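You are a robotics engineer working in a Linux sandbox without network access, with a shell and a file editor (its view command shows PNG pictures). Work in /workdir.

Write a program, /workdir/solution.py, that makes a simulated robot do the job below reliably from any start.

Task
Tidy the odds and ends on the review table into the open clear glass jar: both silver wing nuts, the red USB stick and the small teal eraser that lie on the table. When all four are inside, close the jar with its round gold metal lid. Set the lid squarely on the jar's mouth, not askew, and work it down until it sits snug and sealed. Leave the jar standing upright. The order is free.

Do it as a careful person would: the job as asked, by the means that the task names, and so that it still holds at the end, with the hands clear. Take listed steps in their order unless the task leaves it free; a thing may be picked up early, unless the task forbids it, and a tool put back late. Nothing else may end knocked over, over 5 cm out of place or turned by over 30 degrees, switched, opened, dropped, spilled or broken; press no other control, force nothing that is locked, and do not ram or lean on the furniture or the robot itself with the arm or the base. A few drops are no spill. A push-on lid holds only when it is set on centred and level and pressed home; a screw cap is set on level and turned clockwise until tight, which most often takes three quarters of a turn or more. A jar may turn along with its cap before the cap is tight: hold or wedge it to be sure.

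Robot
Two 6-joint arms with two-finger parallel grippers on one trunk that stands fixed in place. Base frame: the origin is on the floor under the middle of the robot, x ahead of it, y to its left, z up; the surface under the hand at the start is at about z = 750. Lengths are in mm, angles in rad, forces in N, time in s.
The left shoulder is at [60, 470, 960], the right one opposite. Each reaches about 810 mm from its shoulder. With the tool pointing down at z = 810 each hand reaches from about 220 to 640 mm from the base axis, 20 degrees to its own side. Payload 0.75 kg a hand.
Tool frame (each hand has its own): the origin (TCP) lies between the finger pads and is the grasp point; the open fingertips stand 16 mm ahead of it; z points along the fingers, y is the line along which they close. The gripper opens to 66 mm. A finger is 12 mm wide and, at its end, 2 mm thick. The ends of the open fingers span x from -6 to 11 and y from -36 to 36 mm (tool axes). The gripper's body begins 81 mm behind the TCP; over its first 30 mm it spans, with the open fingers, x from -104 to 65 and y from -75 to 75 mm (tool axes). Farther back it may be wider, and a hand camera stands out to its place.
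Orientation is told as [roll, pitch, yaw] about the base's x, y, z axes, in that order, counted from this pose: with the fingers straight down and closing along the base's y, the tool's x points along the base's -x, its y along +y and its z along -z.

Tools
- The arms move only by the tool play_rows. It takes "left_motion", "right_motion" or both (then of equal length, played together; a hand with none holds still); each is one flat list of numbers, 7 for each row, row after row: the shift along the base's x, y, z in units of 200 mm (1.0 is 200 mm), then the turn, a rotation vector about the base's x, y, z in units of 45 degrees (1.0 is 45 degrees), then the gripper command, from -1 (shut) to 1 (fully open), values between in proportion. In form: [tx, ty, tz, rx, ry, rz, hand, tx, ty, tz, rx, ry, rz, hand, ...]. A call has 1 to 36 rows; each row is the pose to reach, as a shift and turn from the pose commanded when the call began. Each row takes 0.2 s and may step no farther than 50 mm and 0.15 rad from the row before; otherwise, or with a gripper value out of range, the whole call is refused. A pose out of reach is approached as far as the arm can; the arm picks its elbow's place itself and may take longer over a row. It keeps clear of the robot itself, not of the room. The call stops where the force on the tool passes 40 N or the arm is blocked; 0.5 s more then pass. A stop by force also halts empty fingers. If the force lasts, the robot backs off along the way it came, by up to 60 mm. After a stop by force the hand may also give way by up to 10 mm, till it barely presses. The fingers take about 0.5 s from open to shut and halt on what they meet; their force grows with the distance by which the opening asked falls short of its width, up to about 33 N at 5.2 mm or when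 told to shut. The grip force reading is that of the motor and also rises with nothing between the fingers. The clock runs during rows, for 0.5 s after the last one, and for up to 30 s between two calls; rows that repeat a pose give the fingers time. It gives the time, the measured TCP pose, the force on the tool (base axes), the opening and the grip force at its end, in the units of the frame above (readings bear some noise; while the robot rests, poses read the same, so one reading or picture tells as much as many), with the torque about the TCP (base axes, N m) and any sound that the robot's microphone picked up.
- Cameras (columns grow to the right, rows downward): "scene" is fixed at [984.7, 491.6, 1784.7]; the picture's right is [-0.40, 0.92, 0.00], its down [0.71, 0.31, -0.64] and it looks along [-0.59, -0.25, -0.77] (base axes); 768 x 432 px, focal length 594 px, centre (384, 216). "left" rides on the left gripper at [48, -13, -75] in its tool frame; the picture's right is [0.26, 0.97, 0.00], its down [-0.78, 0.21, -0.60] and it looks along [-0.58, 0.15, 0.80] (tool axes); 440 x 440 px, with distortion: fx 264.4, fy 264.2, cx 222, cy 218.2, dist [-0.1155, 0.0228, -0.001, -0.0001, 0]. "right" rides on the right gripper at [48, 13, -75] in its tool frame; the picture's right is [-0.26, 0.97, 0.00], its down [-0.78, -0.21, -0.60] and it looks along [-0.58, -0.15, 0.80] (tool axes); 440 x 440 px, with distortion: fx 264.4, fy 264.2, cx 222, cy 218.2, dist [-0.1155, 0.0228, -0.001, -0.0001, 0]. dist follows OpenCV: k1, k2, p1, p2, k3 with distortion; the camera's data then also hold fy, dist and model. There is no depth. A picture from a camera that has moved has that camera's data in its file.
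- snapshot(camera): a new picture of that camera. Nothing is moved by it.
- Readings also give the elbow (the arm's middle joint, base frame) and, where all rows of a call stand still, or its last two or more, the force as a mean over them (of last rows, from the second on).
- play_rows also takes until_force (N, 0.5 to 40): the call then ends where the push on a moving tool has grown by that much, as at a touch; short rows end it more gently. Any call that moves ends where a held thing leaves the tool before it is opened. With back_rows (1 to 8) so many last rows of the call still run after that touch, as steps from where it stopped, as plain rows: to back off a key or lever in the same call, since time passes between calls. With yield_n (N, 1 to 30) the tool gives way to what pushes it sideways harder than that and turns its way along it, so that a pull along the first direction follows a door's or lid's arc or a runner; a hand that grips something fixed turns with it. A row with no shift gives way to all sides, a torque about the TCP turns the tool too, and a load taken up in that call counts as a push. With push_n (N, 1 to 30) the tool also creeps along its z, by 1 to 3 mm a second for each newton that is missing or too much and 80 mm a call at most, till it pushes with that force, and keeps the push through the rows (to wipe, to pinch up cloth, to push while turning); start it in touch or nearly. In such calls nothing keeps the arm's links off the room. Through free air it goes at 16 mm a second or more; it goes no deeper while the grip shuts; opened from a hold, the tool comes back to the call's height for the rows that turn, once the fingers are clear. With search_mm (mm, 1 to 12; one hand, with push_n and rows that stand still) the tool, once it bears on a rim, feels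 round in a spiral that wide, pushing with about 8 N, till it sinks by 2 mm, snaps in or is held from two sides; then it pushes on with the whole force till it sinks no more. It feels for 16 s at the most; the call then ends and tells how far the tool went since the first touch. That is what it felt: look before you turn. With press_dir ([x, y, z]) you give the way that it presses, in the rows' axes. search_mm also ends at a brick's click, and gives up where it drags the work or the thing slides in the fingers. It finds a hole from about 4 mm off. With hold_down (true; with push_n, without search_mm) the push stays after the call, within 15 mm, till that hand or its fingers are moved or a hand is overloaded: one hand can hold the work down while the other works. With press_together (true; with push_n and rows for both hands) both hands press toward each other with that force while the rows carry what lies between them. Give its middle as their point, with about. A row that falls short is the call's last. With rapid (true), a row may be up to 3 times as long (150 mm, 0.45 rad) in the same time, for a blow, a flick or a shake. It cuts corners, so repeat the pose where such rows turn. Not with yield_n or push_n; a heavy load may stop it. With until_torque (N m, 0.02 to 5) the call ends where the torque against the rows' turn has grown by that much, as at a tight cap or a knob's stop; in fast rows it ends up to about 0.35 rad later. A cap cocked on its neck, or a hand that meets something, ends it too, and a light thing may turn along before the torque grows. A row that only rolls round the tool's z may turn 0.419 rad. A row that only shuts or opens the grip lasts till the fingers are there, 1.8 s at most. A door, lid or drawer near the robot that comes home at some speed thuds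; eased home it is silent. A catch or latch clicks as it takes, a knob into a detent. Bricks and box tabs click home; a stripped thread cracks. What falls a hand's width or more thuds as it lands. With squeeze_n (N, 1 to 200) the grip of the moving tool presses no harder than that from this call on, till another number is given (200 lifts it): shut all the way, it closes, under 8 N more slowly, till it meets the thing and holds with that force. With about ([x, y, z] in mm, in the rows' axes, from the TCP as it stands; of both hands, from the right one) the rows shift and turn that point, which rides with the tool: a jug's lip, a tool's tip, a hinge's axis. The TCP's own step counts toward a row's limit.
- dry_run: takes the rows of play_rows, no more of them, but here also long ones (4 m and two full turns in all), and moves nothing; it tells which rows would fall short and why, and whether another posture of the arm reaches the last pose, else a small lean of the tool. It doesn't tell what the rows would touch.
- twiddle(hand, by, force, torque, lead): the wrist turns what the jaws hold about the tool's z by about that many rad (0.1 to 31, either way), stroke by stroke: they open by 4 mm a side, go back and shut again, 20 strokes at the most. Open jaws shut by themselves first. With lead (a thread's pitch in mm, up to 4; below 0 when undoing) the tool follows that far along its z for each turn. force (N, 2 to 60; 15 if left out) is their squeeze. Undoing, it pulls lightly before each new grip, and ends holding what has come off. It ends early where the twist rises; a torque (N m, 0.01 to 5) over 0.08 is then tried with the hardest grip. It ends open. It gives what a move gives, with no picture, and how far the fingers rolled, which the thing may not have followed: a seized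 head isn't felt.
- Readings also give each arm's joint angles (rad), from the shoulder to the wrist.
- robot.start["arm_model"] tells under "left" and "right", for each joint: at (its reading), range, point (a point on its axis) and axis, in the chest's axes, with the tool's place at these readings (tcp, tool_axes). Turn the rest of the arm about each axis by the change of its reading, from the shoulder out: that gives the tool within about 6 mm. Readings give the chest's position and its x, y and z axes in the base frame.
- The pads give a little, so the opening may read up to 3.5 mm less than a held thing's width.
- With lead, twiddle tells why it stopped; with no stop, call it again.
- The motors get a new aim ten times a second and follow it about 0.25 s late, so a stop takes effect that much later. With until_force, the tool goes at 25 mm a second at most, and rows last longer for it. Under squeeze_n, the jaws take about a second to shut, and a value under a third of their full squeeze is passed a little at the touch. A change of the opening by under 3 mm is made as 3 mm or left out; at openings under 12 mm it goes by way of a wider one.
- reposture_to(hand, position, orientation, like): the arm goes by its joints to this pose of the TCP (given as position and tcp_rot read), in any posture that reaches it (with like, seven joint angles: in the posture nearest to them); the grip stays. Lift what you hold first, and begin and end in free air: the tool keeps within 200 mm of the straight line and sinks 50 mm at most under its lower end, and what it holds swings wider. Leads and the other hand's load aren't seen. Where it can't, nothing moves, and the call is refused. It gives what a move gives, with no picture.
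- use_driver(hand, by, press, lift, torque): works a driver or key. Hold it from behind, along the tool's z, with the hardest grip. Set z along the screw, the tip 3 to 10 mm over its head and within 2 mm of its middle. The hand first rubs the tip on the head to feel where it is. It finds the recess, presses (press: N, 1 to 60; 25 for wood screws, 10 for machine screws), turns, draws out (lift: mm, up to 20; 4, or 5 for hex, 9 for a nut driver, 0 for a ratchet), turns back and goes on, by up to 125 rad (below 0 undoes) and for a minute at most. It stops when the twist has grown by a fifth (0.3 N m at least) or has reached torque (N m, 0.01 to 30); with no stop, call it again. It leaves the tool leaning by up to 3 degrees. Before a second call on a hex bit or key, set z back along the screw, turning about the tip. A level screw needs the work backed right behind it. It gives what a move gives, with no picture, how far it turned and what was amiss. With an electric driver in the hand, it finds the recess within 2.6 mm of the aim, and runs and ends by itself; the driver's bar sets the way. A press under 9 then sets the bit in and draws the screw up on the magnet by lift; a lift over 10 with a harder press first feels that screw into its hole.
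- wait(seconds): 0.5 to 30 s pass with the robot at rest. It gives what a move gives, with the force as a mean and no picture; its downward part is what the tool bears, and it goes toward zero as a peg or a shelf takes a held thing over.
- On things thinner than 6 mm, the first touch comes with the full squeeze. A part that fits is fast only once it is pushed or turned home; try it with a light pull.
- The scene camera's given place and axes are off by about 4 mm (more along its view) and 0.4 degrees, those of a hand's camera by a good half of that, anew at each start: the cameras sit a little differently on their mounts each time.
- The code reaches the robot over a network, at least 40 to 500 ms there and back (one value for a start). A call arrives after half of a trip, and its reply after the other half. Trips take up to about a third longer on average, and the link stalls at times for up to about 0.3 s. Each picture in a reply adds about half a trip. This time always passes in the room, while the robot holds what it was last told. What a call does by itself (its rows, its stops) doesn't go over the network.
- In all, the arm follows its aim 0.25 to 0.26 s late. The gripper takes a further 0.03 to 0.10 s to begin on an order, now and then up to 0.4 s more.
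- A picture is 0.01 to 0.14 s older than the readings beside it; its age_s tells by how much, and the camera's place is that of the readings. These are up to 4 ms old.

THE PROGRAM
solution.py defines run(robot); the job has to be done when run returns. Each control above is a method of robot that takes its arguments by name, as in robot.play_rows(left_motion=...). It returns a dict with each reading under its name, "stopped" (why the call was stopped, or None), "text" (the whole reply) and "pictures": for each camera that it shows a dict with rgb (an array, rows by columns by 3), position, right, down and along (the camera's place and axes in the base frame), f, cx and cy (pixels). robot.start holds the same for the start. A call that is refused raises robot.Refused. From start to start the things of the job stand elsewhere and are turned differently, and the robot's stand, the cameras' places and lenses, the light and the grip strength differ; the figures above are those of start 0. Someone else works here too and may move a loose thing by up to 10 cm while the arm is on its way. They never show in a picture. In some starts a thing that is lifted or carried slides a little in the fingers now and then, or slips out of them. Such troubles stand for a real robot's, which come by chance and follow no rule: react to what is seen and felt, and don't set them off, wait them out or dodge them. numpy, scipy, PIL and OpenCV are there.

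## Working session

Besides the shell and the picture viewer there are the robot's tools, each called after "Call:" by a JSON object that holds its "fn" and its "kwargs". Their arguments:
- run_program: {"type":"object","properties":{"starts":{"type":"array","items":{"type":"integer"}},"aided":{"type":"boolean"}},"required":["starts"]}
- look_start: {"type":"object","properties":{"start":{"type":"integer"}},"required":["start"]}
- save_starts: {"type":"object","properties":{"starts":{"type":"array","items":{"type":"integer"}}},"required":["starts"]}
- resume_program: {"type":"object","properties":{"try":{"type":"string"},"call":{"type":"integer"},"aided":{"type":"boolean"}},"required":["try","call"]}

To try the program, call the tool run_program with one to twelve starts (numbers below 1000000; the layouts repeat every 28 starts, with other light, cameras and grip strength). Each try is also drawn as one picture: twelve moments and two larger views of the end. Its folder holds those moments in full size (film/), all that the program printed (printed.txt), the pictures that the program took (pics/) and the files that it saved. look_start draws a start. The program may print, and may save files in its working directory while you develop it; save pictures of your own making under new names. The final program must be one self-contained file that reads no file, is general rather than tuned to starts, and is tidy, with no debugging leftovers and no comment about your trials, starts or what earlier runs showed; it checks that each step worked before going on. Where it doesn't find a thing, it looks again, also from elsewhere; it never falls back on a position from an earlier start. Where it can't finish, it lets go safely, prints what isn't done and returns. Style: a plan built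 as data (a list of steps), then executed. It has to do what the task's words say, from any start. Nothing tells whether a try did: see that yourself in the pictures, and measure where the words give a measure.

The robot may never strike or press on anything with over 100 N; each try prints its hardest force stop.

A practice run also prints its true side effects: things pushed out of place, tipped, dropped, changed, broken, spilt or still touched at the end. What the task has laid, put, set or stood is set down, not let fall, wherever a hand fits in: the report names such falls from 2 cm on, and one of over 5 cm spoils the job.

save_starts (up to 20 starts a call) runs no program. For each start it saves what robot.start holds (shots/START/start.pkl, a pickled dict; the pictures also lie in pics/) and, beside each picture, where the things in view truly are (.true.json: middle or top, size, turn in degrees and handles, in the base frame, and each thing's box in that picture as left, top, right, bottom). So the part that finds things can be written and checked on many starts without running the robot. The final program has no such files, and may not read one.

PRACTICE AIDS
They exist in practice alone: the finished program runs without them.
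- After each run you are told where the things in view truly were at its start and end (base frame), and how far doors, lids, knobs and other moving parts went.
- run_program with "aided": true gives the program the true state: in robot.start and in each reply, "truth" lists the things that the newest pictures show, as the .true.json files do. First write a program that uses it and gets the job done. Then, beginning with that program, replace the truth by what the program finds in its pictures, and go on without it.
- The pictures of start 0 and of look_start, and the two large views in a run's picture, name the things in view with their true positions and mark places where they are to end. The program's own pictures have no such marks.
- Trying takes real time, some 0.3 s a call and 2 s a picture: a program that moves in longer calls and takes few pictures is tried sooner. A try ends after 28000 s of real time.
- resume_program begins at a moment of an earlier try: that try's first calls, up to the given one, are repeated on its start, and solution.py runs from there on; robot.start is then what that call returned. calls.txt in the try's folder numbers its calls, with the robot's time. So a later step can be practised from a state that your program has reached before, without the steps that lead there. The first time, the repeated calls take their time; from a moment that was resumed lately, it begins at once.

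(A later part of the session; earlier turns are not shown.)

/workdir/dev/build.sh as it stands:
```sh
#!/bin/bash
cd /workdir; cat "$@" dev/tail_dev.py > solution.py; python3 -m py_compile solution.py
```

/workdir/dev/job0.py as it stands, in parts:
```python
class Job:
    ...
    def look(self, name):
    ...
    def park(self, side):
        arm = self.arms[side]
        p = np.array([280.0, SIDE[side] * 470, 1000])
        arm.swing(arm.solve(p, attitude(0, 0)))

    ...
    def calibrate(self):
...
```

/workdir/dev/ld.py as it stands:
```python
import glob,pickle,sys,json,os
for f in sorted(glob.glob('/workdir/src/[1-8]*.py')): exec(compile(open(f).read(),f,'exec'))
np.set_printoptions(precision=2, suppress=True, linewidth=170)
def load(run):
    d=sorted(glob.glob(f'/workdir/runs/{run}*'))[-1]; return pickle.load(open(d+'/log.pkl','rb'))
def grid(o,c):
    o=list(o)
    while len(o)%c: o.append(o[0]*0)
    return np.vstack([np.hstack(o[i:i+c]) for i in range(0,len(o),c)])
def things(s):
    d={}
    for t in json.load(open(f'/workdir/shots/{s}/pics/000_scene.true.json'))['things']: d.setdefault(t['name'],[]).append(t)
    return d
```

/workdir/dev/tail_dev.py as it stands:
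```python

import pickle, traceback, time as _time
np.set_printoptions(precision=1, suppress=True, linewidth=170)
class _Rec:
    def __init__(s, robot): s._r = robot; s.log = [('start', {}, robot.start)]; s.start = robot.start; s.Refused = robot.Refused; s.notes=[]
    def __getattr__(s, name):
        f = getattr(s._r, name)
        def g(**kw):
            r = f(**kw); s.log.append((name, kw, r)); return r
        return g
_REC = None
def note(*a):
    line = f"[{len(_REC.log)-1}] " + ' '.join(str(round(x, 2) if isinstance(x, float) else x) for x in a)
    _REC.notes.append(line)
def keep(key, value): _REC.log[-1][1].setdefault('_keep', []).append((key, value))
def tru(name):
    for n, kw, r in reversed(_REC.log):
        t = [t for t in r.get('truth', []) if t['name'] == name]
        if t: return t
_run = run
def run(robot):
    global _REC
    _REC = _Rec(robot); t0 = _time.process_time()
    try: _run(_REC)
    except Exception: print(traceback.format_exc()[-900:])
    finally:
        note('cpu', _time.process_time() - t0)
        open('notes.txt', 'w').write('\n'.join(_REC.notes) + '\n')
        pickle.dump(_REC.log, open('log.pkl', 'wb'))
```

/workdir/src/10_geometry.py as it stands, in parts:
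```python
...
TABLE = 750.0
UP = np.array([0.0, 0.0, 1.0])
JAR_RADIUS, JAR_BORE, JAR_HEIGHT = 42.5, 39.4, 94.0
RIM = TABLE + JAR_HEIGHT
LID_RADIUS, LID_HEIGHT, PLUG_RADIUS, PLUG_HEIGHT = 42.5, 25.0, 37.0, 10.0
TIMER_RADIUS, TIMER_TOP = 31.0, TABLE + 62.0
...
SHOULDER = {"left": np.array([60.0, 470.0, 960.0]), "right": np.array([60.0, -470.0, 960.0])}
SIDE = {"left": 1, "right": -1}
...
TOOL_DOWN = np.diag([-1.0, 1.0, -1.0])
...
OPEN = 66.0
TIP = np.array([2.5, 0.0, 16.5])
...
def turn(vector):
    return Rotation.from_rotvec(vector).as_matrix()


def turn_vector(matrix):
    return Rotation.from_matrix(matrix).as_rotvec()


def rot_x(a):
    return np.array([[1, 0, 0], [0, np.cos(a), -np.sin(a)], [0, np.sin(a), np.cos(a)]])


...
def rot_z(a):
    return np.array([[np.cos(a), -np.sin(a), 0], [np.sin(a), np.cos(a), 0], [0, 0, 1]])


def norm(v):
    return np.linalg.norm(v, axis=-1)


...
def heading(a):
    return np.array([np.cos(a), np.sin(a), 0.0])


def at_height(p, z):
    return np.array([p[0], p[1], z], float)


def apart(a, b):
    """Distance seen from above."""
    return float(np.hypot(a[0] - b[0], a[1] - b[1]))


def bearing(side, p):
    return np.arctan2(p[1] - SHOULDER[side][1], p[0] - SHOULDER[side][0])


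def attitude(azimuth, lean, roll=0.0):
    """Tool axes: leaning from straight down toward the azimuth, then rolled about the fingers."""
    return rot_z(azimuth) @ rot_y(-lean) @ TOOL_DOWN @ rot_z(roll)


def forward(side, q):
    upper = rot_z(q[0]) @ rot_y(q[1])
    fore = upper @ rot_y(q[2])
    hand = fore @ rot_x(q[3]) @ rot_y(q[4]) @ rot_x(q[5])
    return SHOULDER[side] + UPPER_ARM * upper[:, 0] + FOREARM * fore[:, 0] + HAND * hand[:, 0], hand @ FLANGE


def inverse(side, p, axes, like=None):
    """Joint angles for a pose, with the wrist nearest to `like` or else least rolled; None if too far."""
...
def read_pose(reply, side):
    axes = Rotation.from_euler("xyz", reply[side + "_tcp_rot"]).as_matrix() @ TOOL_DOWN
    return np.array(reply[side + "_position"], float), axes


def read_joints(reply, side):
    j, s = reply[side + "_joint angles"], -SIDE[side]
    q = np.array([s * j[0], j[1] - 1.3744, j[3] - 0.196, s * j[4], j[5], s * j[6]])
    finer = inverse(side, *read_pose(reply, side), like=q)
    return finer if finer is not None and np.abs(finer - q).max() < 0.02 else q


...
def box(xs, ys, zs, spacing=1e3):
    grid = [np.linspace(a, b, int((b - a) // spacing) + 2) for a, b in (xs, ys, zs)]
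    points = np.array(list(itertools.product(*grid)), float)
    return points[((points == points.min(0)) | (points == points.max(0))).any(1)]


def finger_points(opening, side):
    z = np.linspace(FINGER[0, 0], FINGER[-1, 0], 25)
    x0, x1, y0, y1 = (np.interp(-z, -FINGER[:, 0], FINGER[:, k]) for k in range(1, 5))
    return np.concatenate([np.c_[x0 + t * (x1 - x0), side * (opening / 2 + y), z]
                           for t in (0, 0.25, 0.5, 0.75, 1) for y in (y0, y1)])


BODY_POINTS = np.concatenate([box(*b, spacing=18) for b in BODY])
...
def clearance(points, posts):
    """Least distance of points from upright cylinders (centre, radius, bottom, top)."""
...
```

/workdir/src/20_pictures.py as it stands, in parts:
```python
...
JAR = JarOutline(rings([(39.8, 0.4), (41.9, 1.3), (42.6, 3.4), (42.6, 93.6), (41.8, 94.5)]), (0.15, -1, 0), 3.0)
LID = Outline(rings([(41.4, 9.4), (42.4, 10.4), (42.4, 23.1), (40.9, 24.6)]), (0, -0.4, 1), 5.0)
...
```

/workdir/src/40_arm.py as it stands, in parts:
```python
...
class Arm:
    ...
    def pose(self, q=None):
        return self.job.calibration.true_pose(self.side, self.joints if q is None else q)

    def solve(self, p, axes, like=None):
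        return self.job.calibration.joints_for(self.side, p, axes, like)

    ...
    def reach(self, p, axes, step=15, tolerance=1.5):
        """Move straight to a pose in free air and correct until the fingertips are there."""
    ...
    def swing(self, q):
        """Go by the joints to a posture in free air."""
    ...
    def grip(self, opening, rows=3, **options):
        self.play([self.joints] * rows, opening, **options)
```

```bash
cd /workdir; cat > dev/x3.py <<'E'
JAR_FLOOR = TABLE + 6

@dataclass
class Thing:
    name: str
    size: tuple
    place: np.ndarray
    yaw: float

    def corners(self):
        l, w, h = self.size
        return self.place + box((-l / 2, l / 2), (-w / 2, w / 2), (0, h)) @ rot_z(self.yaw).T


def comfortable(q):
    return q is not None and 0.3 < q[2] < 2.6 and q[4] > 0.2 and abs(q[3]) < 1.9 and abs(q[5]) < 2.6


def plan_grasp(arm, thing, posts):
    length, width, height = thing.size
    opening = width + 22
    fingers = np.r_[finger_points(opening, 1), finger_points(opening, -1)]
    hand, best = np.r_[fingers, BODY_POINTS], []
    for flip, pitch, bank in itertools.product((0, np.pi), np.radians([-15, 0, 10, 20, 30, 40]), np.radians([0, 8, -8, 16, -16, 24, -24])):
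        axes = rot_z(thing.yaw + flip) @ rot_x(bank) @ attitude(0, pitch)
        p = thing.place + 0.4 * height * UP - axes @ (TIP - [0, 0, 3])
        p = p + axes[:, 2] * ((p + fingers @ axes.T)[:, 2].min() - TABLE - 1.0) / -axes[2, 2]
        q = arm.solve(p, axes)
        if not (comfortable(q) and comfortable(arm.solve(p - 55 * axes[:, 2], axes))):
            continue
        points = p + hand @ axes.T
        gap = min(clearance(points - d * axes[:, 2], posts) for d in (0, 25, 55))
        if gap < 4 or points[len(fingers):, 2].min() < TABLE + 25:
            continue
        best.append((abs(pitch) + 3 * abs(bank) + 0.15 * abs(q[5]) + 0.1 * abs(q[3]) + max(0, 15 - gap) / 10, p, axes, opening, np.degrees([pitch, bank]), gap))
    return min(best, key=lambda c: c[0]) if best else None


def plan_release(arm, jar, load, opening, floor):
    points, best = np.r_[finger_points(opening, 1), finger_points(opening, -1), load], []
    for lean, roll in itertools.product(np.radians(np.arange(-10, 50, 5)), np.radians(np.arange(-90, 91, 30))):
        axes = attitude(bearing(arm.side, jar), lean, roll)
        turned = points @ axes.T
        for z in np.arange(floor - (load @ axes.T)[:, 2].min(), RIM + 10, 2.0):
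            centre, radius = cv2.minEnclosingCircle(turned[turned[:, 2] + z < RIM + 2, :2].astype(np.float32))
            if radius < JAR_BORE - 3:
                p = at_height(jar[:2] - centre, z)
                q = arm.solve(p, axes)
                if comfortable(q) and comfortable(arm.solve(p + 70 * UP, axes)):
                    best.append((z + (load.mean(0) @ axes.T)[2] + 2 * abs(roll) + 2 * abs(lean), p, axes, np.degrees([lean, roll])))
                break
    return min(best, key=lambda c: c[0]) if best else None


def st(job, tag, side):
    r = job.reading
    note(tag, job.arms[side].pose()[0], 'w', r[side+'_width'], 'gf', r[side+'_finger_force'], 'F', r[side+'_force'], r['stopped'], r.get('heard'))

def run(robot):
    job = Job(robot); job.calibrate(); cal = job.calibration
    job.look('scene')
    lid = cal.landmarks[job.marks[LID]]; jar = cal.landmarks[job.marks[JAR]]
    off = jar - at_height(tru('glass storage jar')[0]['centre'], TABLE)
    todo = tru('eraser') + tru('usb stick') + tru('wing nut')
    for k, t in enumerate(todo):
        thing = Thing(t['name'], t['size'], at_height(t['centre'], TABLE) + off, np.radians(t['yaw']))
        side = min(SIDE, key=lambda s: max(apart(SHOULDER[s], thing.place), apart(SHOULDER[s], jar) - 60))
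        arm = job.arms[side]; note('==', thing, side)
        for lean in np.radians(np.arange(0, 50, 5)):
            axes = attitude(bearing(side, thing.place), lean)
            q = arm.solve(thing.place - 130 * axes[:, 2], axes)
            if comfortable(q): break
        arm.opening = OPEN
        arm.swing(q); job.look(side); keep('cal', (dict(cal.error), cal.mount_shifts, cal.landmarks))
        t = min(tru(t['name']), key=lambda u: apart(u['centre'], t['centre'])); note('truth', t['centre'], t['yaw'])
        thing = Thing(t['name'], t['size'], at_height(t['centre'], TABLE) + off, np.radians(t['yaw']))
        posts = [(jar, JAR_RADIUS, TABLE, RIM), (lid, LID_RADIUS, TIMER_TOP, TIMER_TOP + LID_HEIGHT), (lid, TIMER_RADIUS, TABLE, TIMER_TOP)]
        g = plan_grasp(arm, thing, posts)
        if g is None: note('no grasp'); continue
        _, p, axes, opening, *info = g; note('grasp', info)
        arm.swing(arm.solve(at_height(p - 55 * axes[:, 2], 880), axes))
        arm.reach(p - 55 * axes[:, 2], axes, tolerance=3); job.look(side)
        t = min(tru(t['name']), key=lambda u: apart(u['centre'], t['centre'])); note('truth', t['centre'], t['yaw'])
        arm.opening = opening
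        arm.reach(p - 20 * axes[:, 2], axes)
        arm.line(p, axes, step=5); st(job, 'down', side); note('err', arm.pose()[0] - p); job.look(side)
        arm.grip(0, 4); st(job, 'shut', side)
        P, A = arm.pose(); load = (thing.corners() - P) @ A; load[:, 1] -= load[:, 1].mean()
        arm.line(p - 40 * axes[:, 2], axes, step=10); st(job, 'lift', side); job.look(side)
        note('truth', [(u['centre'], u['tilt']) for u in tru(t['name'])])
        r = plan_release(arm, jar, load, arm.width + 8, JAR_FLOOR + 4 + 10 * k)
        _, p2, axes2, info = r; note('release', p2, info, 'lowest', (p2 + load @ axes2.T)[:, 2].min())
        high = RIM + 25 - (load @ axes2.T)[:, 2].min()
        arm.line(at_height(arm.pose()[0], high), axes, step=25)
        arm.swing(arm.solve(at_height(p2, high), axes2)); st(job, 'over', side); job.look(side)
        arm.reach(at_height(p2, high - 15), axes2)
        arm.line(p2, axes2, step=6); st(job, 'in', side); note('err', arm.pose()[0] - p2); job.look(side)
        note('truth', [(u['centre'], u['tilt'], u['foot_top_z']) for u in tru(t['name'])], tru('glass storage jar')[0]['centre'])
        arm.grip(arm.width + 8, 4); st(job, 'open', side)
        arm.line(at_height(p2, high), axes2, step=12)
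        arm.grip(OPEN, 3); job.look(side)
        note('truth', [(u['centre'], u['tilt'], u['foot_top_z']) for u in tru(t['name'])], tru('glass storage jar')[0]['centre'])
        job.park(side); job.look('scene')
E
dev/build.sh src/{10,20,30,40}_*.py dev/job0.py dev/x3.py; cat > dev/t12.py <<'E'
from ld import *
exec(open('job0.py').read()); exec(open('x3.py').read().split('def st(')[0])
class R: start={}
job=Job(R)
import time
for s in range(28):
    T=things(s); jar=at_height(T['glass storage jar'][0]['centre'],TABLE); lid=at_height(T['lid'][0]['centre'],TIMER_TOP)
    posts = [(jar, JAR_RADIUS, TABLE, RIM), (lid, LID_RADIUS, TIMER_TOP, TIMER_TOP + LID_HEIGHT), (lid, TIMER_RADIUS, TABLE, TIMER_TOP)]
    line=f'{s:2d} '
    for t in T['eraser']+T['usb stick']+T['wing nut']:
        thing = Thing(t['name'], t['size'], at_height(t['centre'], TABLE), np.radians(t['yaw']))
        side = min(SIDE, key=lambda s: max(apart(SHOULDER[s], thing.place), apart(SHOULDER[s], jar) - 60)); arm=job.arms[side]
        g=plan_grasp(arm,thing,posts)
        if g is None: line+=f'| {side[0]} NONE {apart(SHOULDER[side],thing.place):.0f}       '; continue
        load=(thing.corners()-g[1])@g[2]
        r=plan_release(arm,jar,load,t['size'][1]+6,JAR_FLOOR+4)
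        line+=f'| {side[0]} p{g[4][0]:3.0f} b{g[4][1]:3.0f} g{g[5]:3.0f} '+('NOREL' if r is None else f'l{r[3][0]:3.0f} fall{(r[1]+load.mean(0)@r[2].T)[2]-JAR_FLOOR-t["size"][2]/2:3.0f}')
    print(line)
E
cd dev; time python3 t12.py
```

```text
 0 | r p  0 b  0 g100 l 20 fall 60| l p  0 b  0 g100 l  5 fall 49| l p 20 b  0 g 54 l  5 fall 41| l p 10 b  0 g 21 l  5 fall 42
 1 | r p  0 b  0 g 44 l  0 fall 50| l p  0 b  0 g100 l 10 fall 49| l p  0 b  0 g 89 l 10 fall 45| l p  0 b  0 g 78 l 10 fall 45
 2 | r p  0 b  0 g 58 l  5 fall 51| l p  0 b  0 g100 l 30 fall 66| l p  0 b  0 g100 l 30 fall 58| l p  0 b  0 g 85 l 30 fall 58
 3 | r p  0 b  0 g100 l  0 fall 50| l p  0 b  0 g100 l -5 fall 49| l p  0 b  0 g 76 l  0 fall 42| l p  0 b  0 g100 l  0 fall 42
 4 | r p  0 b 24 g 18 l  0 fall 40| l p  0 b  0 g100 l 15 fall 55| l p  0 b  0 g 98 l 15 fall 47| l p  0 b  0 g 58 l 15 fall 47
 5 | r p  0 b  0 g 18 l 15 fall 60| l p  0 b  0 g100 l 10 fall 49| l p  0 b-16 g 48 l 15 fall 40| l p  0 b  0 g 53 l 10 fall 45
 6 | r p  0 b  0 g 40 l  0 fall 50| l p  0 b  0 g100 l  5 fall 49| l p  0 b  0 g 82 l  5 fall 44| l p  0 b  0 g100 l  5 fall 44
 7 | r p  0 b  0 g 55 l  5 fall 51| l p  0 b  0 g100 l  5 fall 49| l p  0 b  0 g 78 l  0 fall 42| l p  0 b  0 g 61 l  0 fall 42
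 8 | r p  0 b  0 g 16 l 15 fall 60| l p  0 b  0 g100 l -5 fall 49| l p  0 b  0 g 28 l  0 fall 42| l p  0 b  0 g 27 l  0 fall 42
 9 | r p  0 b 24 g 18 l  0 fall 40| l p  0 b  0 g100 l  5 fall 49| l p  0 b  0 g 16 l  0 fall 42| l p  0 b  0 g 29 l  0 fall 42
10 | r p  0 b  0 g 16 l  0 fall 50| l p  0 b  0 g100 l 10 fall 49| l p  0 b  0 g 90 l 10 fall 45| l p  0 b  0 g100 l 10 fall 45
11 | r p  0 b  0 g 34 l  0 fall 50| l p  0 b  0 g100 l -5 fall 49| l p  0 b  0 g 71 l  0 fall 42| l p  0 b  0 g 63 l  0 fall 42
12 | r p  0 b  0 g 45 l  5 fall 51| l p  0 b  0 g100 l  5 fall 49| l p 10 b  0 g 20 l  0 fall 41| l p  0 b  0 g 41 l  0 fall 42
13 | r p  0 b  0 g 72 l 25 fall 67| l p  0 b  0 g100 l 10 fall 49| l p  0 b  0 g100 l 15 fall 47| l p 10 b  0 g 27 l 15 fall 46
14 | r p  0 b  0 g 16 l  0 fall 50| l p  0 b  0 g100 l 10 fall 49| l p  0 b 24 g 18 l 10 fall 36| l p  0 b  0 g 59 l 10 fall 45
15 | r p  0 b  0 g 62 l  0 fall 50| l p  0 b  0 g100 l 15 fall 55| l p  0 b  0 g 67 l 20 fall 52| l p  0 b  0 g 53 l 20 fall 52
16 | r p 10 b-24 g 11 l  0 fall 37| l p  0 b  0 g100 l -5 fall 49| l p-15 b-16 g 15 l  0 fall 36| l p  0 b -8 g 22 l  0 fall 39
17 | r p  0 b  0 g100 l 15 fall 60| l p  0 b  0 g100 l -5 fall 49| l p  0 b -8 g 18 l  0 fall 39| l p  0 b  0 g100 l  0 fall 42
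18 | r p  0 b  0 g100 l  0 fall 50| l p  0 b  0 g100 l 25 fall 64| l p  0 b  0 g 69 l 25 fall 55| l p 20 b  0 g 19 l 25 fall 54
19 | r p  0 b  0 g 77 l 20 fall 60| l p  0 b  0 g 15 l -5 fall 49| l p  0 b  0 g 88 l  0 fall 42| l p 10 b  0 g 28 l  0 fall 41
20 | r p  0 b  0 g 59 l 10 fall 56| l p  0 b  0 g100 l 20 fall 58| l p  0 b -8 g 17 l 25 fall 52| l p  0 b  0 g 88 l 25 fall 55
21 | r p 10 b  0 g 18 l  0 fall 49| l p  0 b  0 g 88 l 10 fall 49| l p  0 b  0 g 21 l 10 fall 45| l p 10 b  0 g 23 l 10 fall 43
22 | r p 10 b  0 g 20 l  0 fall 49| l p  0 b  0 g100 l 15 fall 55| l p 20 b  0 g 61 l 20 fall 46| l p  0 b  0 g100 l 15 fall 47
23 | r p  0 b  0 g100 l  0 fall 50| l p  0 b  0 g100 l 45 fall 80| r p 20 b  0 g100 l  0 fall 40| r p  0 b  0 g 80 l  0 fall 42
24 | r p  0 b  0 g 16 l  0 fall 50| l p  0 b  0 g100 l 15 fall 55| l p  0 b  0 g 35 l 15 fall 47| l p  0 b  0 g 68 l 15 fall 47
25 | r p  0 b 16 g 21 l 10 fall 50| l p  0 b  0 g100 l 10 fall 49| l p  0 b  0 g 62 l  5 fall 44| l p 10 b  0 g 35 l  5 fall 42
26 | r p  0 b  0 g 73 l  5 fall 51| l p  0 b  0 g100 l -5 fall 49| l p  0 b  0 g 18 l  0 fall 42| l p  0 b  0 g 60 l  0 fall 42
27 | r p  0 b  0 g100 l 20 fall 60| l p  0 b  0 g100 l  5 fall 49| l p  0 b -8 g 17 l  0 fall 39| l p  0 b  0 g 86 l  0 fall 42
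real	0m43.499s
user	0m43.236s
sys	0m0.077s
```

Call:
{"fn": "run_program", "kwargs": {"starts": [2,16,23], "aided": true}}

```text
start 2: the program ran to its end; ended at 145 s after 79 calls; force stops 1, the hardest at 40 N; side effects: none; picture: runs/008_start2/film.png
truly, at the start (base frame, mm): wing nut middle [414.0, 236.0, 760.0], turned -126.0 degrees; glass storage jar middle [480.0, -56.0, 797.0], turned -11.0 degrees; wing nut middle [500.0, 182.0, 760.0], turned 119.0 degrees; usb stick middle [578.0, 243.0, 754.0], turned 123.0 degrees; eraser middle [501.0, -385.0, 756.0], turned -81.0 degrees; lid middle [520.0, -170.0, 825.0], turned -90.0 degrees; dial middle [520.0, -170.0, 798.0], turned to 0.0 degrees (shut 0.0, open 355.0); kitchen timer middle [520.0, -170.0, 767.0], turned -90.0 degrees
truly, at the end (base frame, mm): wing nut middle [414.0, 236.0, 760.0], turned -126.0 degrees; glass storage jar middle [480.0, -56.0, 797.0], turned -11.0 degrees; wing nut middle [500.0, 182.0, 760.0], turned 119.0 degrees; usb stick middle [578.0, 243.0, 754.0], turned 123.0 degrees; eraser middle [479.0, -57.0, 761.0], turned -137.0 degrees; lid middle [520.0, -170.0, 825.0], turned -90.0 degrees; dial middle [520.0, -170.0, 798.0], turned to 0.0 degrees (shut 0.0, open 355.0); kitchen timer middle [520.0, -170.0, 767.0], turned -90.0 degrees; padlock middle [690.0, -150.0, 757.0], turned -70.0 degrees; digital calliper middle [674.0, 49.0, 754.0], turned -90.0 degrees; calliper slider middle [683.0, 106.0, 757.0], slid to 12.0 (shut 0.0, open 145.0); index card middle [675.0, -280.0, 751.0], turned -87.0 degrees; torch button middle [805.0, 25.0, 778.0], slid to -0.0 (shut 0.0, open 2.0); pocket torch middle [800.0, 40.0, 765.0],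 turned -72.0 degrees; tare button middle [694.0, 204.0, 768.0], slid to -0.0 (shut 0.0, open 2.0); wallet middle [825.0, -190.0, 759.0], turned -98.0 degrees
truly, parts that move: dial turns from 0 (shut) to 355 (open) degrees: 0 at the start, 0 to 0 on the way, 0 at the end; calliper slider slides from 0 (shut) to 145 (open) mm: 12 at the start, 12 to 12 on the way, 12 at the end; torch button slides from 0 (shut) to 2 (open) mm: -0 at the start, -0 to -0 on the way, -0 at the end; tare button slides from 0 (shut) to 2 (open) mm: -0 at the start, -0 to -0 on the way, -0 at the end; ink pad lid turns from 0 (shut) to 150 (open) degrees: -0 at the start, -0 to -0 on the way, -0 at the end; scale power button slides from 0 (shut) to 2 (open) mm: -0 at the start, -0 to -0 on the way, -0 at the end; small carton lid turns from 0 (shut) to 150 (open) degrees: -0 at the start, -0 to -0 on the way, -0 at the end; turntable button slides from 0 (shut) to 2 (open) mm: -0 at the start, -0 to -0 on the way, -0 at the end
Traceback (most recent call last):
  File "solution.py", line 804, in run
    try: _run(_REC)
         ~~~~^^^^^^
  File "solution.py", line 773, in run
    arm.reach(at_height(p2, high - 15), axes2)
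    ~~~~~~~~~^^^^^^^^^^^^^^^^^^^^^^^^^^^^^^^^^
  File "solution.py", line 570, in reach
    raise Failure(f"the {self.side} hand met something on its way")
<run_path>.Failure: the left hand met something on its way

start 16: the program ran to its end; ended at 55 s after 19 calls; force stops 1, the hardest at 40 N; side effects: none; picture: runs/008_start16/film.png
truly, at the start (base frame, mm): wing nut middle [378.0, 105.0, 760.0], turned -179.0 degrees; glass storage jar middle [351.0, 26.0, 797.0], turned 53.0 degrees; wing nut middle [457.0, 89.0, 760.0], turned 175.0 degrees; usb stick middle [516.0, 267.0, 754.0], turned -177.0 degrees; eraser middle [399.0, -130.0, 756.0], turned 89.0 degrees; lid middle [470.0, -120.0, 825.0], turned -90.0 degrees; dial middle [470.0, -120.0, 798.0], turned to 0.0 degrees (shut 0.0, open 355.0); kitchen timer middle [470.0, -120.0, 767.0], turned -90.0 degrees; tare button middle [644.0, 254.0, 768.0], slid to -0.0 (shut 0.0, open 2.0); calliper slider middle [633.0, 156.0, 757.0], slid to 12.0 (shut 0.0, open 145.0); scale power button middle [644.0, 346.0, 768.0], slid to -0.0 (shut 0.0, open 2.0); digital calliper middle [624.0, 99.0, 754.0], turned -90.0 degrees
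truly, at the end (base frame, mm): wing nut middle [378.0, 105.0, 760.0], turned -179.0 degrees; glass storage jar middle [351.0, 26.0, 797.0], turned 53.0 degrees; wing nut middle [457.0, 89.0, 760.0], turned 175.0 degrees; usb stick middle [516.0, 267.0, 754.0], turned -177.0 degrees; eraser middle [399.0, -130.0, 756.0], turned 89.0 degrees; lid middle [470.0, -120.0, 825.0], turned -90.0 degrees; dial middle [470.0, -120.0, 798.0], turned to 0.0 degrees (shut 0.0, open 355.0); kitchen timer middle [470.0, -120.0, 767.0], turned -90.0 degrees; padlock middle [640.0, -100.0, 757.0], turned -70.0 degrees; index card middle [625.0, -230.0, 751.0], turned -87.0 degrees; digital calliper middle [624.0, 99.0, 754.0], turned -90.0 degrees; calliper slider middle [633.0, 156.0, 757.0], slid to 12.0 (shut 0.0, open 145.0); wallet middle [775.0, -140.0, 759.0], turned -98.0 degrees; pocket torch middle [750.0, 90.0, 765.0], turned -72.0 degrees; rubber stamp middle [630.0, -380.0, 785.0], turned -90.0 degrees; tare button middle [644.0, 254.0, 768.0], slid to -0.0 (shut 0.0, open 2.0)
truly, parts that move: dial turns from 0 (shut) to 355 (open) degrees: 0 at the start, 0 to 0 on the way, 0 at the end; tare button slides from 0 (shut) to 2 (open) mm: -0 at the start, -0 to -0 on the way, -0 at the end; calliper slider slides from 0 (shut) to 145 (open) mm: 12 at the start, 12 to 12 on the way, 12 at the end; scale power button slides from 0 (shut) to 2 (open) mm: -0 at the start, -0 to -0 on the way, -0 at the end; ink pad lid turns from 0 (shut) to 150 (open) degrees: -0 at the start, -0 to -0 on the way, -0 at the end; torch button slides from 0 (shut) to 2 (open) mm: -0 at the start, -0 to -0 on the way, -0 at the end
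Traceback (most recent call last):
  File "solution.py", line 804, in run
    try: _run(_REC)
         ~~~~^^^^^^
  File "solution.py", line 737, in run
    job = Job(robot); job.calibrate(); cal = job.calibration
                      ~~~~~~~~~~~~~^^
  File "solution.py", line 665, in calibrate
    self.arms[side].swing(q)
    ~~~~~~~~~~~~~~~~~~~~~^^^
  File "solution.py", line 594, in swing
    raise Failure(f"the {self.side} hand met something on its way")
<run_path>.Failure: the left hand met something on its way

start 23: the program ran to its end; ended at 68 s after 25 calls; force stops 1, the hardest at 40 N; side effects: none; picture: runs/008_start23/film.png
truly, at the start (base frame, mm): wing nut middle [333.0, 88.0, 760.0], turned -53.0 degrees; glass storage jar middle [486.0, -105.0, 797.0], turned 59.0 degrees; wing nut middle [322.0, -1.0, 760.0], turned -65.0 degrees; usb stick middle [362.0, 217.0, 754.0], turned -144.0 degrees; eraser middle [415.0, -451.0, 756.0], turned -152.0 degrees; lid middle [470.0, -220.0, 825.0], turned -90.0 degrees; dial middle [470.0, -220.0, 798.0], turned to 0.0 degrees (shut 0.0, open 355.0); kitchen timer middle [470.0, -220.0, 767.0], turned -90.0 degrees
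truly, at the end (base frame, mm): wing nut middle [333.0, 88.0, 760.0], turned -53.0 degrees; glass storage jar middle [486.0, -105.0, 797.0], turned 59.0 degrees; usb stick middle [362.0, 217.0, 754.0], turned -144.0 degrees; eraser middle [415.0, -451.0, 756.0], turned -152.0 degrees; digital calliper middle [624.0, -1.0, 754.0], turned -90.0 degrees; lid middle [470.0, -220.0, 825.0], turned -90.0 degrees; calliper slider middle [633.0, 56.0, 757.0], slid to 12.0 (shut 0.0, open 145.0); dial middle [470.0, -220.0, 798.0], turned to 0.0 degrees (shut 0.0, open 355.0); kitchen timer middle [470.0, -220.0, 767.0], turned -90.0 degrees; padlock middle [640.0, -200.0, 757.0], turned -70.0 degrees; torch button middle [755.0, -25.0, 778.0], slid to -0.0 (shut 0.0, open 2.0); pocket torch middle [750.0, -10.0, 765.0], turned -72.0 degrees; digital scale middle [700.0, 200.0, 760.0], turned -90.0 degrees; index card middle [625.0, -330.0, 751.0], turned -87.0 degrees; wallet middle [775.0, -240.0, 759.0], turned -98.0 degrees; wristwatch middle [870.0, -60.0, 755.0], turned -86.0 degrees
truly, parts that move: dial turns from 0 (shut) to 355 (open) degrees: 0 at the start, 0 to 0 on the way, 0 at the end; ink pad lid turns from 0 (shut) to 150 (open) degrees: -0 at the start, -0 to -0 on the way, -0 at the end; calliper slider slides from 0 (shut) to 145 (open) mm: 12 at the start, 12 to 12 on the way, 12 at the end; torch button slides from 0 (shut) to 2 (open) mm: -0 at the start, -0 to -0 on the way, -0 at the end; tare button slides from 0 (shut) to 2 (open) mm: -0 at the start, -0 to -0 on the way, -0 at the end; scale power button slides from 0 (shut) to 2 (open) mm: -0 at the start, -0 to -0 on the way, -0 at the end
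Traceback (most recent call last):
  File "solution.py", line 804, in run
    try: _run(_REC)
         ~~~~^^^^^^
  File "solution.py", line 737, in run
    job = Job(robot); job.calibrate(); cal = job.calibration
                      ~~~~~~~~~~~~~^^
  File "solution.py", line 665, in calibrate
    self.arms[side].swing(q)
    ~~~~~~~~~~~~~~~~~~~~~^^^
  File "solution.py", line 594, in swing
    raise Failure(f"the {self.side} hand met something on its way")
<run_path>.Failure: the left hand met something on its way
```

```bash
cd /workdir; cat runs/008_start2/notes.txt; cd dev; cat > t13.py <<'E'
from ld import *
for run in ('008_start2','008_start16','008_start23'):
    L=load(run); print('=====',run)
    for i in range(len(L)-3,len(L)):
        n,kw,r=L[i]
        if n!='play_rows': continue
        rows=np.reshape(kw.get('left_motion',kw.get('right_motion')),(-1,7))
        print(i,n,len(rows),rows[-1,:3]*200,np.degrees(rows[-1,3:6]*np.pi/4)); print(r['left_position'],np.degrees(read_joints(r,'left')),r['left_force'],r['left_wrist_torque'],r['stopped'],r['time'])
    print(r['text'][:900])
E
python3 t13.py
```

```text
[30] misfit [2.5 8.7 0.5 1.4 0.4 2.6 0.5 3.4 0.5 0.7 0.2 0.8 0.3 2.4 0.6 6.5 0.6 1.5 0.7 0.9 0.5 0.9 1.1 1.3 4.1]
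[30] left [-0.5  0.5  0.1  3.4  2.1  1.3] [-0.1 -0.5  1.6]
[30] right [ 0.5  0.1  0.1 -0.2 -0.4  2.2] [-0.7  1.   1.8]
[30] scene [ 0.4 -0.2 -0.3] []
[30] landmarks [array([476.3, -52.5, 750. ]), array([ 516.8, -166.1,  812. ])] [480.0, -56.0, 797.0] [520.0, -170.0, 825.0]
[31] == Thing(name='eraser', size=[62.0, 22.0, 12.0], place=array([ 497.3, -381.5,  750. ]), yaw=np.float64(-1.413716694115407)) right
[33] truth [501.0, -385.0, 756.0] -81.0
[33] grasp [array([0., 0.]), np.float64(57.96672295424819)]
[37] truth [501.0, -385.0, 756.0] -81.0
[39] down [ 494.2 -379.   765.5] w 43.8 gf 0.0 F [0.2, -0.3, 7.7] None None
[39] err [-2.7  0.  -2. ]
[41] shut [ 494.6 -378.7  765.5] w 20.9 gf 33.2 F [1.5, 1.2, 8.1] None None
[42] lift [ 496.2 -378.7  803.4] w 20.9 gf 32.3 F [0.4, -0.1, -9.0] None None
[43] truth [([498.0, -386.0, 793.0], 1)]
[43] release [479.8 -49.  826.5] [5. 0.] lowest 808.0
[45] over [485.2 -48.1 890.4] w 20.9 gf 33.1 F [-16.6, -17.0, -2.2] None None
[51] in [478.3 -50.  837.6] w 20.9 gf 32.7 F [4.0, 2.3, 5.7] None None
[51] err [-1.5 -1.  11.1]
[52] truth [([481.0, -55.0, 828.0], 6, [818.0, 837.0])] [480.0, -56.0, 797.0]
[53] open [478.7 -49.6 838. ] w 28.7 gf 0.1 F [-5.3, -5.0, -1.8] None None
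[56] truth [([479.0, -57.0, 761.0], 0, [755.0, 767.0])] [480.0, -56.0, 797.0]
[58] == Thing(name='usb stick', size=[58.0, 18.0, 9.0], place=array([574.3, 246.5, 750. ]), yaw=np.float64(2.1467549799530254)) left
[60] truth [578.0, 243.0, 754.0] 123.0
[60] grasp [array([0., 0.]), 100.0]
[64] truth [578.0, 243.0, 754.0] 123.0
[69] down [576.5 244.4 773.5] w 40.0 gf 0.0 F [7.2, -2.8, 5.1] None None
[69] err [0.9 0.  6. ]
[71] shut [576.  244.6 772. ] w 0.0 gf 25.6 F [-3.4, 2.3, 4.2] None None
[72] lift [572.2 245.1 798.7] w 0.0 gf 25.8 F [3.4, -1.3, -8.7] None None
[73] truth [([578.0, 243.0, 754.0], 0)]
[73] release [477.1 -53.6 831.2] [25.  0.] lowest 798.0
[75] over [481.1 -54.2 912.1] w 0.0 gf 26.0 F [-6.8, 10.3, 0.9] None None
[79] cpu 10.5
===== 008_start2
23 play_rows 8 [ 89.46  23.06 -38.89] [ 23.39   0.28 -20.81]
[498.5, -9.8, 934.0] [-39.8  -24.39  21.63 -27.4   73.22 -12.91] [-28.5, 22.3, -4.6] [-0.27, -0.22, 0.18] None 65.4
25 play_rows 19 [-120.7   -35.42    6.83] [ 31.54 -66.11 -70.93]
[490.6, -11.0, 917.8] [-41.66 -25.37  25.21 -22.78  71.14  -8.56] [-21.3, 20.0, -5.6] [-0.21, -0.33, 0.14] stopped in row 4 (left hand): the force on the tool passed its limit at 40 N (the readings are from after the stop); the commanded pose is now the measured one 68.0
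time: 68.0
left_position: [490.6, -11.0, 917.8]
left_tcp_rot: [-0.456, -0.242, -0.455]
left_force: [-21.3, 20.0, -5.6]
left_wrist_torque: [-0.21, -0.33, 0.14]
left_width: 66.0
left_finger_force: 0.1
left_joint angles: [0.728, 0.934, 0.0, 0.634, 0.396, 1.243, 0.148]
left_elbow: [266.9, 286.1, 1091.0]
right_position: [279.7, -479.6, 1009.8]
right_tcp_rot: [-0.089, 0.031, -0.003]
right_force: [0.2, 0.0, 0.0]
right_wrist_torque: [0.1, 0.04, 0.01]
right_width: 66.0
right_finger_force: 0.1
right_joint angles: [0.035, -0.426, 0.0, 2.161, -0.089, 1.443, 0.051]
right_elbow: [-10.1, -471.9, 1258.0]
left joints allow a turn about the tool's z of: [3.142, -2.793]
chest position: [0.1, 0.1, 960.0]
chest axes: [[1.0, 0.0, 0.0], [0.0, 1.0, 0.0], [0.0, 0.0, 1.0]]
stops so far: 1, the hardest at 40 N
stopped in row 4 (left hand): the force on the tool passed its limit at 40 N (the readings are from after
===== 008_start16
17 play_rows 23 [ 157.13 -543.62  -42.76] [-35.72 -18.47  85.15]
[433.8, -70.3, 952.5] [ -62.85  -26.29   22.55   27.22   70.41 -155.52] [-0.4, 0.3, 2.8] [0.25, 0.26, 0.16] None 52.5
19 play_rows 13 [-51.6  144.65  27.2 ] [  2.57  -4.77 -61.28]
[432.6, -60.6, 933.4] [ -61.04  -28.74   29.24   22.09   67.02 -145.67] [-16.1, 30.1, -4.5] [-0.24, 0.01, -0.1] stopped in row 4 (left hand): the force on the tool passed its limit at 40 N (the readings are from after the stop); the commanded pose is now the measured one 54.6
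time: 54.6
left_position: [432.6, -60.6, 933.4]
left_tcp_rot: [-0.537, 0.08, 1.374]
left_force: [-16.1, 30.1, -4.5]
left_wrist_torque: [-0.24, 0.01, -0.1]
left_width: 66.0
left_finger_force: 0.1
left_joint angles: [1.065, 0.873, 0.0, 0.707, -0.386, 1.168, 2.543]
left_elbow: [190.0, 235.0, 1107.1]
right_position: [279.9, -467.8, 1008.1]
right_tcp_rot: [-0.007, 0.019, -0.031]
right_force: [0.6, 0.4, -0.3]
right_wrist_torque: [-0.04, 0.06, 0.0]
right_width: 66.0
right_finger_force: 0.2
right_joint angles: [0.016, -0.435, 0.0, 2.171, -0.005, 1.426, 0.045]
right_elbow: [-11.8, -470.8, 1256.9]
left joints allow a turn about the tool's z of: [5.585, -0.524]
chest position: [0.1, 0.1, 960.1]
chest axes: [[1.0, 0.0, 0.0], [0.0, 1.0, 0.0], [0.0, 0.0, 1.0]]
stops so far: 1, the hardest at 40 N
stopped in row 4 (left hand): the force on the tool passed its limit at 40 N (the readings are from after 
===== 008_start23
23 play_rows 8 [ 89.46  23.06 -38.89] [ 23.39   0.28 -20.81]
[498.5, -9.8, 934.0] [-39.8  -24.39  21.63 -27.4   73.22 -12.91] [-28.5, 22.3, -4.6] [-0.27, -0.22, 0.18] None 65.4
25 play_rows 19 [-120.7   -35.42    6.83] [ 31.54 -66.11 -70.93]
[490.6, -11.0, 917.8] [-41.66 -25.37  25.21 -22.78  71.14  -8.56] [-21.3, 20.0, -5.6] [-0.21, -0.33, 0.14] stopped in row 4 (left hand): the force on the tool passed its limit at 40 N (the readings are from after the stop); the commanded pose is now the measured one 68.0
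time: 68.0
left_position: [490.6, -11.0, 917.8]
left_tcp_rot: [-0.456, -0.242, -0.455]
left_force: [-21.3, 20.0, -5.6]
left_wrist_torque: [-0.21, -0.33, 0.14]
left_width: 66.0
left_finger_force: 0.1
left_joint angles: [0.728, 0.934, 0.0, 0.634, 0.396, 1.243, 0.148]
left_elbow: [266.9, 286.1, 1091.0]
right_position: [279.7, -479.6, 1009.8]
right_tcp_rot: [-0.089, 0.031, -0.003]
right_force: [0.2, 0.0, 0.0]
right_wrist_torque: [0.1, 0.04, 0.01]
right_width: 66.0
right_finger_force: 0.1
right_joint angles: [0.035, -0.426, 0.0, 2.161, -0.089, 1.443, 0.051]
right_elbow: [-10.1, -471.9, 1258.0]
left joints allow a turn about the tool's z of: [3.142, -2.793]
chest position: [0.1, 0.1, 960.0]
chest axes: [[1.0, 0.0, 0.0], [0.0, 1.0, 0.0], [0.0, 0.0, 1.0]]
stops so far: 1, the hardest at 40 N
stopped in row 4 (left hand): the force on the tool passed its limit at 40 N (the readings are from after
```

```bash
cd /workdir/dev; sed -i "s#d=sorted(glob.glob(f'/workdir/runs/{run}\*'))\[-1\]#d=(glob.glob(f'/workdir/runs/{run}') or sorted(glob.glob(f'/workdir/runs/{run}*')))[-1]#" ld.py; cat > t14.py <<'E'
from ld import *
def track(L,side):
    p,A=read_pose(L[0][2],side); q0=read_joints(L[0][2],side); out=[]; qc=q0
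    for i,(n,kw,r) in enumerate(L):
        if n=='reposture_to' and kw['hand']==side:
            p=np.array(kw['position']); A=Rotation.from_euler('xyz',kw['orientation']).as_matrix()@TOOL_DOWN
        if n!='play_rows' or side+'_motion' not in kw: continue
        rows=np.reshape(kw[side+'_motion'],(-1,7))
        p=p+rows[-1,:3]*200; A=turn(rows[-1,3:6]*np.pi/4)@A
        q=read_joints(r,side)
        if r['stopped']: p,A=read_pose(r,side)
        qn=inverse(side,p,A,like=q)
        if qn is None: continue
        out.append((i,len(rows),q,qn-q,qn-qc,q-q0,np.array(r[side+'_force']),p-read_pose(r,side)[0],r['stopped'])); qc=qn; q0=q
    return out
if __name__=='__main__':
    np.set_printoptions(precision=2)
    L=load(sys.argv[1])
    for side in sys.argv[2:]:
        print(side)
        for i,n,q,lag,dc,dq,F,dp,st in track(L,side):
            print(i,n,np.round(np.degrees(q[1:5])),'lag',np.degrees(lag),'dq',np.round(np.degrees(dq[:3]),1),'dp',np.round(dp),'F',round(norm(F)),'STOP' if st else '')
E
python3 t14.py 008_start2 right left
```

```text
right
2 16 [-105.  115.    1.   80.] lag [ 1.11 -0.25  0.48 -0.96 -1.02  1.4 ] dq [-61.5 -40.9  60.3] dp [ 1.  1. -2.] F 13 
4 36 [-58.  82. -56.  58.] lag [-0.2  -0.14  0.68 -0.57 -2.63  0.42] dq [ 56.8  46.5 -33.5] dp [ 2.  5. -2.] F 15 
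5 6 [-54.  81. -63.  52.] lag [-0.24 -0.2   0.18 -0.05 -1.9  -0.19] dq [ 4.9  4.  -1. ] dp [1. 4. 0.] F 15 
7 22 [-46.  51.   3.  75.] lag [-0.2  -0.94  1.97  0.37 -3.13 -0.04] dq [-38.4   7.9 -29.7] dp [ 3.  0. -0.] F 24 
9 8 [-74. 108. -14.  23.] lag [ 0.7  -0.95  1.14 -5.1  -3.21  5.35] dq [ 16.9 -27.8  57. ] dp [2. 4. 8.] F 14 
11 18 [-75. 110.  56.  40.] lag [ 0.77 -1.19  0.53  0.22 -1.93  0.31] dq [-31.   -1.2   2. ] dp [1. 2. 6.] F 12 
13 18 [-28.  17.  -1. 106.] lag [ 0.06  3.58 -6.66  0.01  3.66  0.39] dq [ 35.2  47.  -92.9] dp [ 2.  2. -1.] F 26 
15 16 [-71.  97. -35.  33.] lag [-0.34 -1.07  0.09  1.33 -1.52 -1.14] dq [  6.5 -42.3  79.8] dp [0. 3. 9.] F 16 
17 19 [-103.  113.    2.   82.] lag [ 1.13 -0.14  0.84 -0.96 -1.    1.17] dq [-50.5 -32.7  15.8] dp [-0.  1. -4.] F 10 
32 11 [-54.  80.   1.  65.] lag [ 0.99  0.7  -0.4  -1.46 -0.8   1.34] dq [ 11.5  49.7 -33.2] dp [ 3.  4. -4.] F 15 
34 16 [-54.  80.   1.  64.] lag [ 0.49 -1.47  1.09 -0.5  -2.1   0.53] dq [ 0.6 -0.   0.4] dp [3. 3. 6.] F 9 
35 5 [-49.  84.   1.  56.] lag [ 0.55  0.33  0.8  -1.26 -2.69  1.3 ] dq [0.1 4.1 4.1] dp [ 3.  1. -6.] F 7 
36 2 [-49.  84.  -0.  55.] lag [ 0.67  0.26  0.23 -1.05 -2.55  1.53] dq [-0.1  0.2 -0.4] dp [ 6.  4. -3.] F 13 
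38 4 [-45.  84.  -0.  51.] lag [ 0.53  0.23  1.38 -0.69 -3.12  1.05] dq [0.3 4.  0.8] dp [ 0.  2. -7.] F 5 
39 5 [-43.  85.   0.  48.] lag [ 0.31  0.31  1.01 -0.59 -3.09  0.68] dq [-0.   2.4  0.8] dp [ 2.  1. -6.] F 8 
41 4 [-43.  85.   0.  48.] lag [ 0.31  0.29  1.05 -0.66 -3.    0.9 ] dq [ 0.  0. -0.] dp [ 2.  1. -6.] F 8 
42 6 [-47.  84.   1.  54.] lag [ 0.32 -1.99  0.61 -0.76 -2.72  0.82] dq [-0.1 -4.2 -1.2] dp [10.  2. 13.] F 9 
44 5 [-55.  79.   0.  66.] lag [ 0.59 -2.48  1.01 -0.87 -2.52  0.77] dq [ 0.  -7.9 -4.8] dp [ 5.  3. 15.] F 9 
45 13 [-20.  16.  -3.  91.] lag [ 0.45  1.31 -2.73 -1.09  1.11  0.58] dq [ 34.   34.4 -63.2] dp [1. 3. 1.] F 24 
47 3 [-22.  26.   0.  83.] lag [ 0.29 -2.58  0.53 -1.   -0.49  0.52] dq [-0.5 -1.4 10.5] dp [ 3.  3. 24.] F 37 
48 3 [-25.  28.   0.  82.] lag [ 0.51 -2.41  0.31 -1.22 -0.53  0.58] dq [-0.4 -3.1  1.6] dp [ 2.  3. 24.] F 33 
49 2 [-26.  29.   0.  81.] lag [ 0.72 -1.8  -0.77 -1.29  0.03  0.63] dq [ 0.1 -0.7  1.3] dp [ 1.  6. 23.] F 35 
50 2 [-26.  30.   0.  81.] lag [ 0.68 -0.08 -1.88 -0.99  0.71  0.57] dq [ 0.2 -0.2  0.3] dp [ 1.  6. 11.] F 5 
51 9 [-25.  35.   0.  74.] lag [ 0.39  1.56 -2.   -0.93  0.6   0.89] dq [0.  0.6 5.7] dp [ 2.  3. -5.] F 7 
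53 4 [-25.  35.   0.  74.] lag [ 0.39  1.59 -1.99 -0.94  0.73  0.89] dq [-0. -0. -0.] dp [ 1.  3. -6.] F 8 
54 6 [-24.  25.   0.  85.] lag [ 0.33  0.8  -1.69 -1.11  0.38  0.49] dq [ -0.    1.  -10.4] dp [3. 2. 1.] F 28 
55 3 [-24.  25.   0.  85.] lag [ 0.34  0.85 -1.79 -1.11  0.55  0.49] dq [-0.  -0.1  0.1] dp [3. 2. 1.] F 18 
57 20 [-105.  114.    0.   80.] lag [ 1.11 -0.21  1.13 -1.05 -1.49  1.61] dq [-44.7 -80.4  89.1] dp [ 0.  1. -5.] F 12 
left
1 15 [-104.  114.   -1.   80.] lag [-0.99 -0.63  1.77  0.97 -1.58 -1.1 ] dq [ 53.3 -43.9  58.3] dp [-3. -0. -7.] F 13 
18 22 [-46.  64.   7.  38.] lag [ 0.53  0.59 -0.94 -2.84 -0.67  2.77] dq [-62.1  58.7 -49.5] dp [ 2. -5.  1.] F 21 
20 11 [-37.  39. -33.  63.] lag [ 0.02  0.69 -1.61  0.43  0.7   0.24] dq [ 20.5   8.6 -25.5] dp [ 2. -1.  2.] F 18 
22 16 [-43.  53.  12.  68.] lag [-0.7  -1.6  -0.03  1.8  -0.55 -1.29] dq [-14.6  -6.4  14.5] dp [ 1. -4. 18.] F 6 
24 8 [-27.  33.  47.  63.] lag [-0.42  0.97 -1.46  2.23  0.36 -1.71] dq [-17.6  16.4 -20.2] dp [ 1. -4.  3.] F 32 
26 9 [-57.  82. -10.  26.] lag [-0.32 -1.36  0.17  2.78 -1.75 -2.72] dq [ 23.5 -29.7  48.6] dp [ 4. -2. 16.] F 20 
28 18 [-26.  14. -17.  82.] lag [ 0.07 -3.32  6.58 -0.58 -5.59  1.68] dq [  4.9  31.  -67.2] dp [ 2. -2.  2.] F 32 
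30 31 [-104.  114.   -3.   77.] lag [-1.41 -0.12  0.86  1.07 -1.07 -1.7 ] dq [ 44.5 -77.9  99.9] dp [-0. -2. -4.] F 13 
59 16 [-30.  37.  -3.  82.] lag [-0.66  1.15 -2.18  1.04  0.6  -0.55] dq [-23.3  74.  -77.6] dp [ 3. -5. -0.] F 30 
61 8 [-30.  35.  -4.  82.] lag [-0.59 -0.63  0.12  1.2  -1.33 -0.25] dq [-0.2 -0.  -1.9] dp [ 4. -4.  6.] F 3 
62 5 [-27.  42.  -4.  72.] lag [-0.51  0.61 -0.14  1.55 -0.71 -1.  ] dq [0.2 2.7 7.2] dp [ 1. -1. -6.] F 9 
63 2 [-27.  42.  -3.  73.] lag [-0.79 -0.9  -0.8   1.48 -0.71 -0.98] dq [ 0.  -0.2 -0.4] dp [ 6. -6. 13.] F 5 
65 4 [-24.  43.  -4.  69.] lag [-0.83  0.35  0.6   1.33 -1.44 -0.94] dq [-0.1  3.   1.1] dp [-1. -4. -7.] F 8 
66 2 [-24.  43.  -3.  68.] lag [-0.58 -1.48  0.38  1.38 -1.23 -0.91] dq [-0.3  0.1  0.6] dp [ 5. -4. 13.] F 25 
67 2 [-24.  43.  -3.  68.] lag [-0.36 -1.59 -0.8   1.19 -0.69 -0.75] dq [ 0.  -0.4  0.1] dp [10. -4. 20.] F 19 
68 2 [-24.  43.  -3.  69.] lag [-0.34 -1.75 -0.47  1.11 -1.03 -0.78] dq [ 0.2  0.  -0.7] dp [10. -4. 20.] F 10 
69 6 [-23.  44.  -4.  66.] lag [-0.42  0.52  0.21  1.2  -1.31 -0.96] dq [0.1 0.9 1. ] dp [ 1. -1. -6.] F 9 
71 4 [-23.  44.  -4.  66.] lag [-0.43  0.38  0.18  1.24 -1.3  -0.88] dq [0.  0.1 0. ] dp [ 2. -1. -5.] F 6 
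72 5 [-26.  43.  -3.  71.] lag [-0.51 -1.73 -1.11  1.33 -0.48 -0.64] dq [-0.2 -2.3 -0.8] dp [10. -5. 23.] F 9 
74 6 [-31.  34.  -4.  84.] lag [-0.44 -1.98 -0.86  1.28 -0.37 -0.47] dq [ 0.1 -5.6 -9.1] dp [ 5. -2. 24.] F 9 
75 12 [-22.  18.  -2.  65.] lag [-0.48  2.52 -5.36  1.37  2.53 -1.13] dq [-28.1   9.2 -16. ] dp [ 2. -4.  3.] F 12 
77 3 [-21.  20.  -3.  64.] lag [-0.2   0.69 -0.61  1.03 -0.24 -0.75] dq [-0.   0.9  1.6] dp [ 2. -1. -4.] F 11 
78 2 [-21.  22.  -4.  62.] lag [-0.14 -1.27 -0.19  1.05 -0.43 -0.63] dq [0.2 0.2 2.4] dp [ 3. -2. 17.] F 30 
79 2 [-22.  24.  -4.  61.] lag [0. 0. 0. 0. 0. 0.] dq [ 0.  -0.6  1.6] dp [0. 0. 0.] F 25 STOP
```

```bash
cd /workdir; cat > dev/x4.py <<'E'
def run(robot):
    rng = np.random.default_rng(1)
    for side in ('right', 'left'):
        s = -SIDE[side]
        q = inverse(side, np.array([280.0, SIDE[side] * 470, 1000]), attitude(0, 0)); p, axes = forward(side, q)
        r = robot.reposture_to(hand=side, position=p.tolist(), orientation=Rotation.from_matrix(axes @ TOOL_DOWN).as_euler("xyz").tolist(), like=[s * q[0], q[1] + 1.3744, 0.0, q[2] + 0.196, s * q[3], q[4], s * q[5]])
        keep('q', (side, q))
        home = cmd = q
        def go(q, n=None):
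            nonlocal cmd
            a, b = forward(side, cmd), forward(side, q)
            n = n or int(max(norm(a[0] - b[0]) / 28, np.abs(q - cmd).max() / 0.08, norm(turn_vector(a[1] @ b[1].T)) / 0.1)) + 2
            rows = []
            for t in np.r_[np.arange(1, n + 1) / n, 1]:
                g = forward(side, cmd + t * (q - cmd)); rows.append(np.r_[(g[0] - a[0]) / 200, turn_vector(g[1] @ a[1].T) / (np.pi / 4), 1])
            r = robot.play_rows(**{side + '_motion': np.ravel(rows).tolist()}); cmd = q
            keep('q', (side, q))
            if r['stopped']: cmd = read_joints(r, side)
        for dist, lean, roll, az in ((330, 0, 0, 0.1), (420, 0, 1.2, 0.4), (500, 0, -0.5, 0.6), (540, 0, 0, 0.7), (565, 0, 0.3, 0.6), (630, 25, 0, 0.8), (690, 45, 0, 0.7), (620, 78, 1.57, 0.8), (500, 78, 1.57, 0.6)):
            a = s * az
            q = inverse(side, at_height(SHOULDER[side] + dist * heading(a), 900 if lean < 70 else 930), attitude(a, np.radians(lean), roll), like=cmd)
            go(q)
            for k, d in enumerate((-3, -0.6, -0.3, 4.5, 0.6, 0.3, -3.5)):
                sign = np.array([1, 1, 1 if dist % 20 else -1, 1, 1, 1])
                go(cmd + np.radians(d) * sign, 3 if abs(d) > 1 else 1)
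                if k == 3: robot.wait(seconds=0.5); keep('q', (side, cmd))
        go(home)
E
dev/build.sh src/10_*.py dev/x4.py
```

```text
(no output)
```

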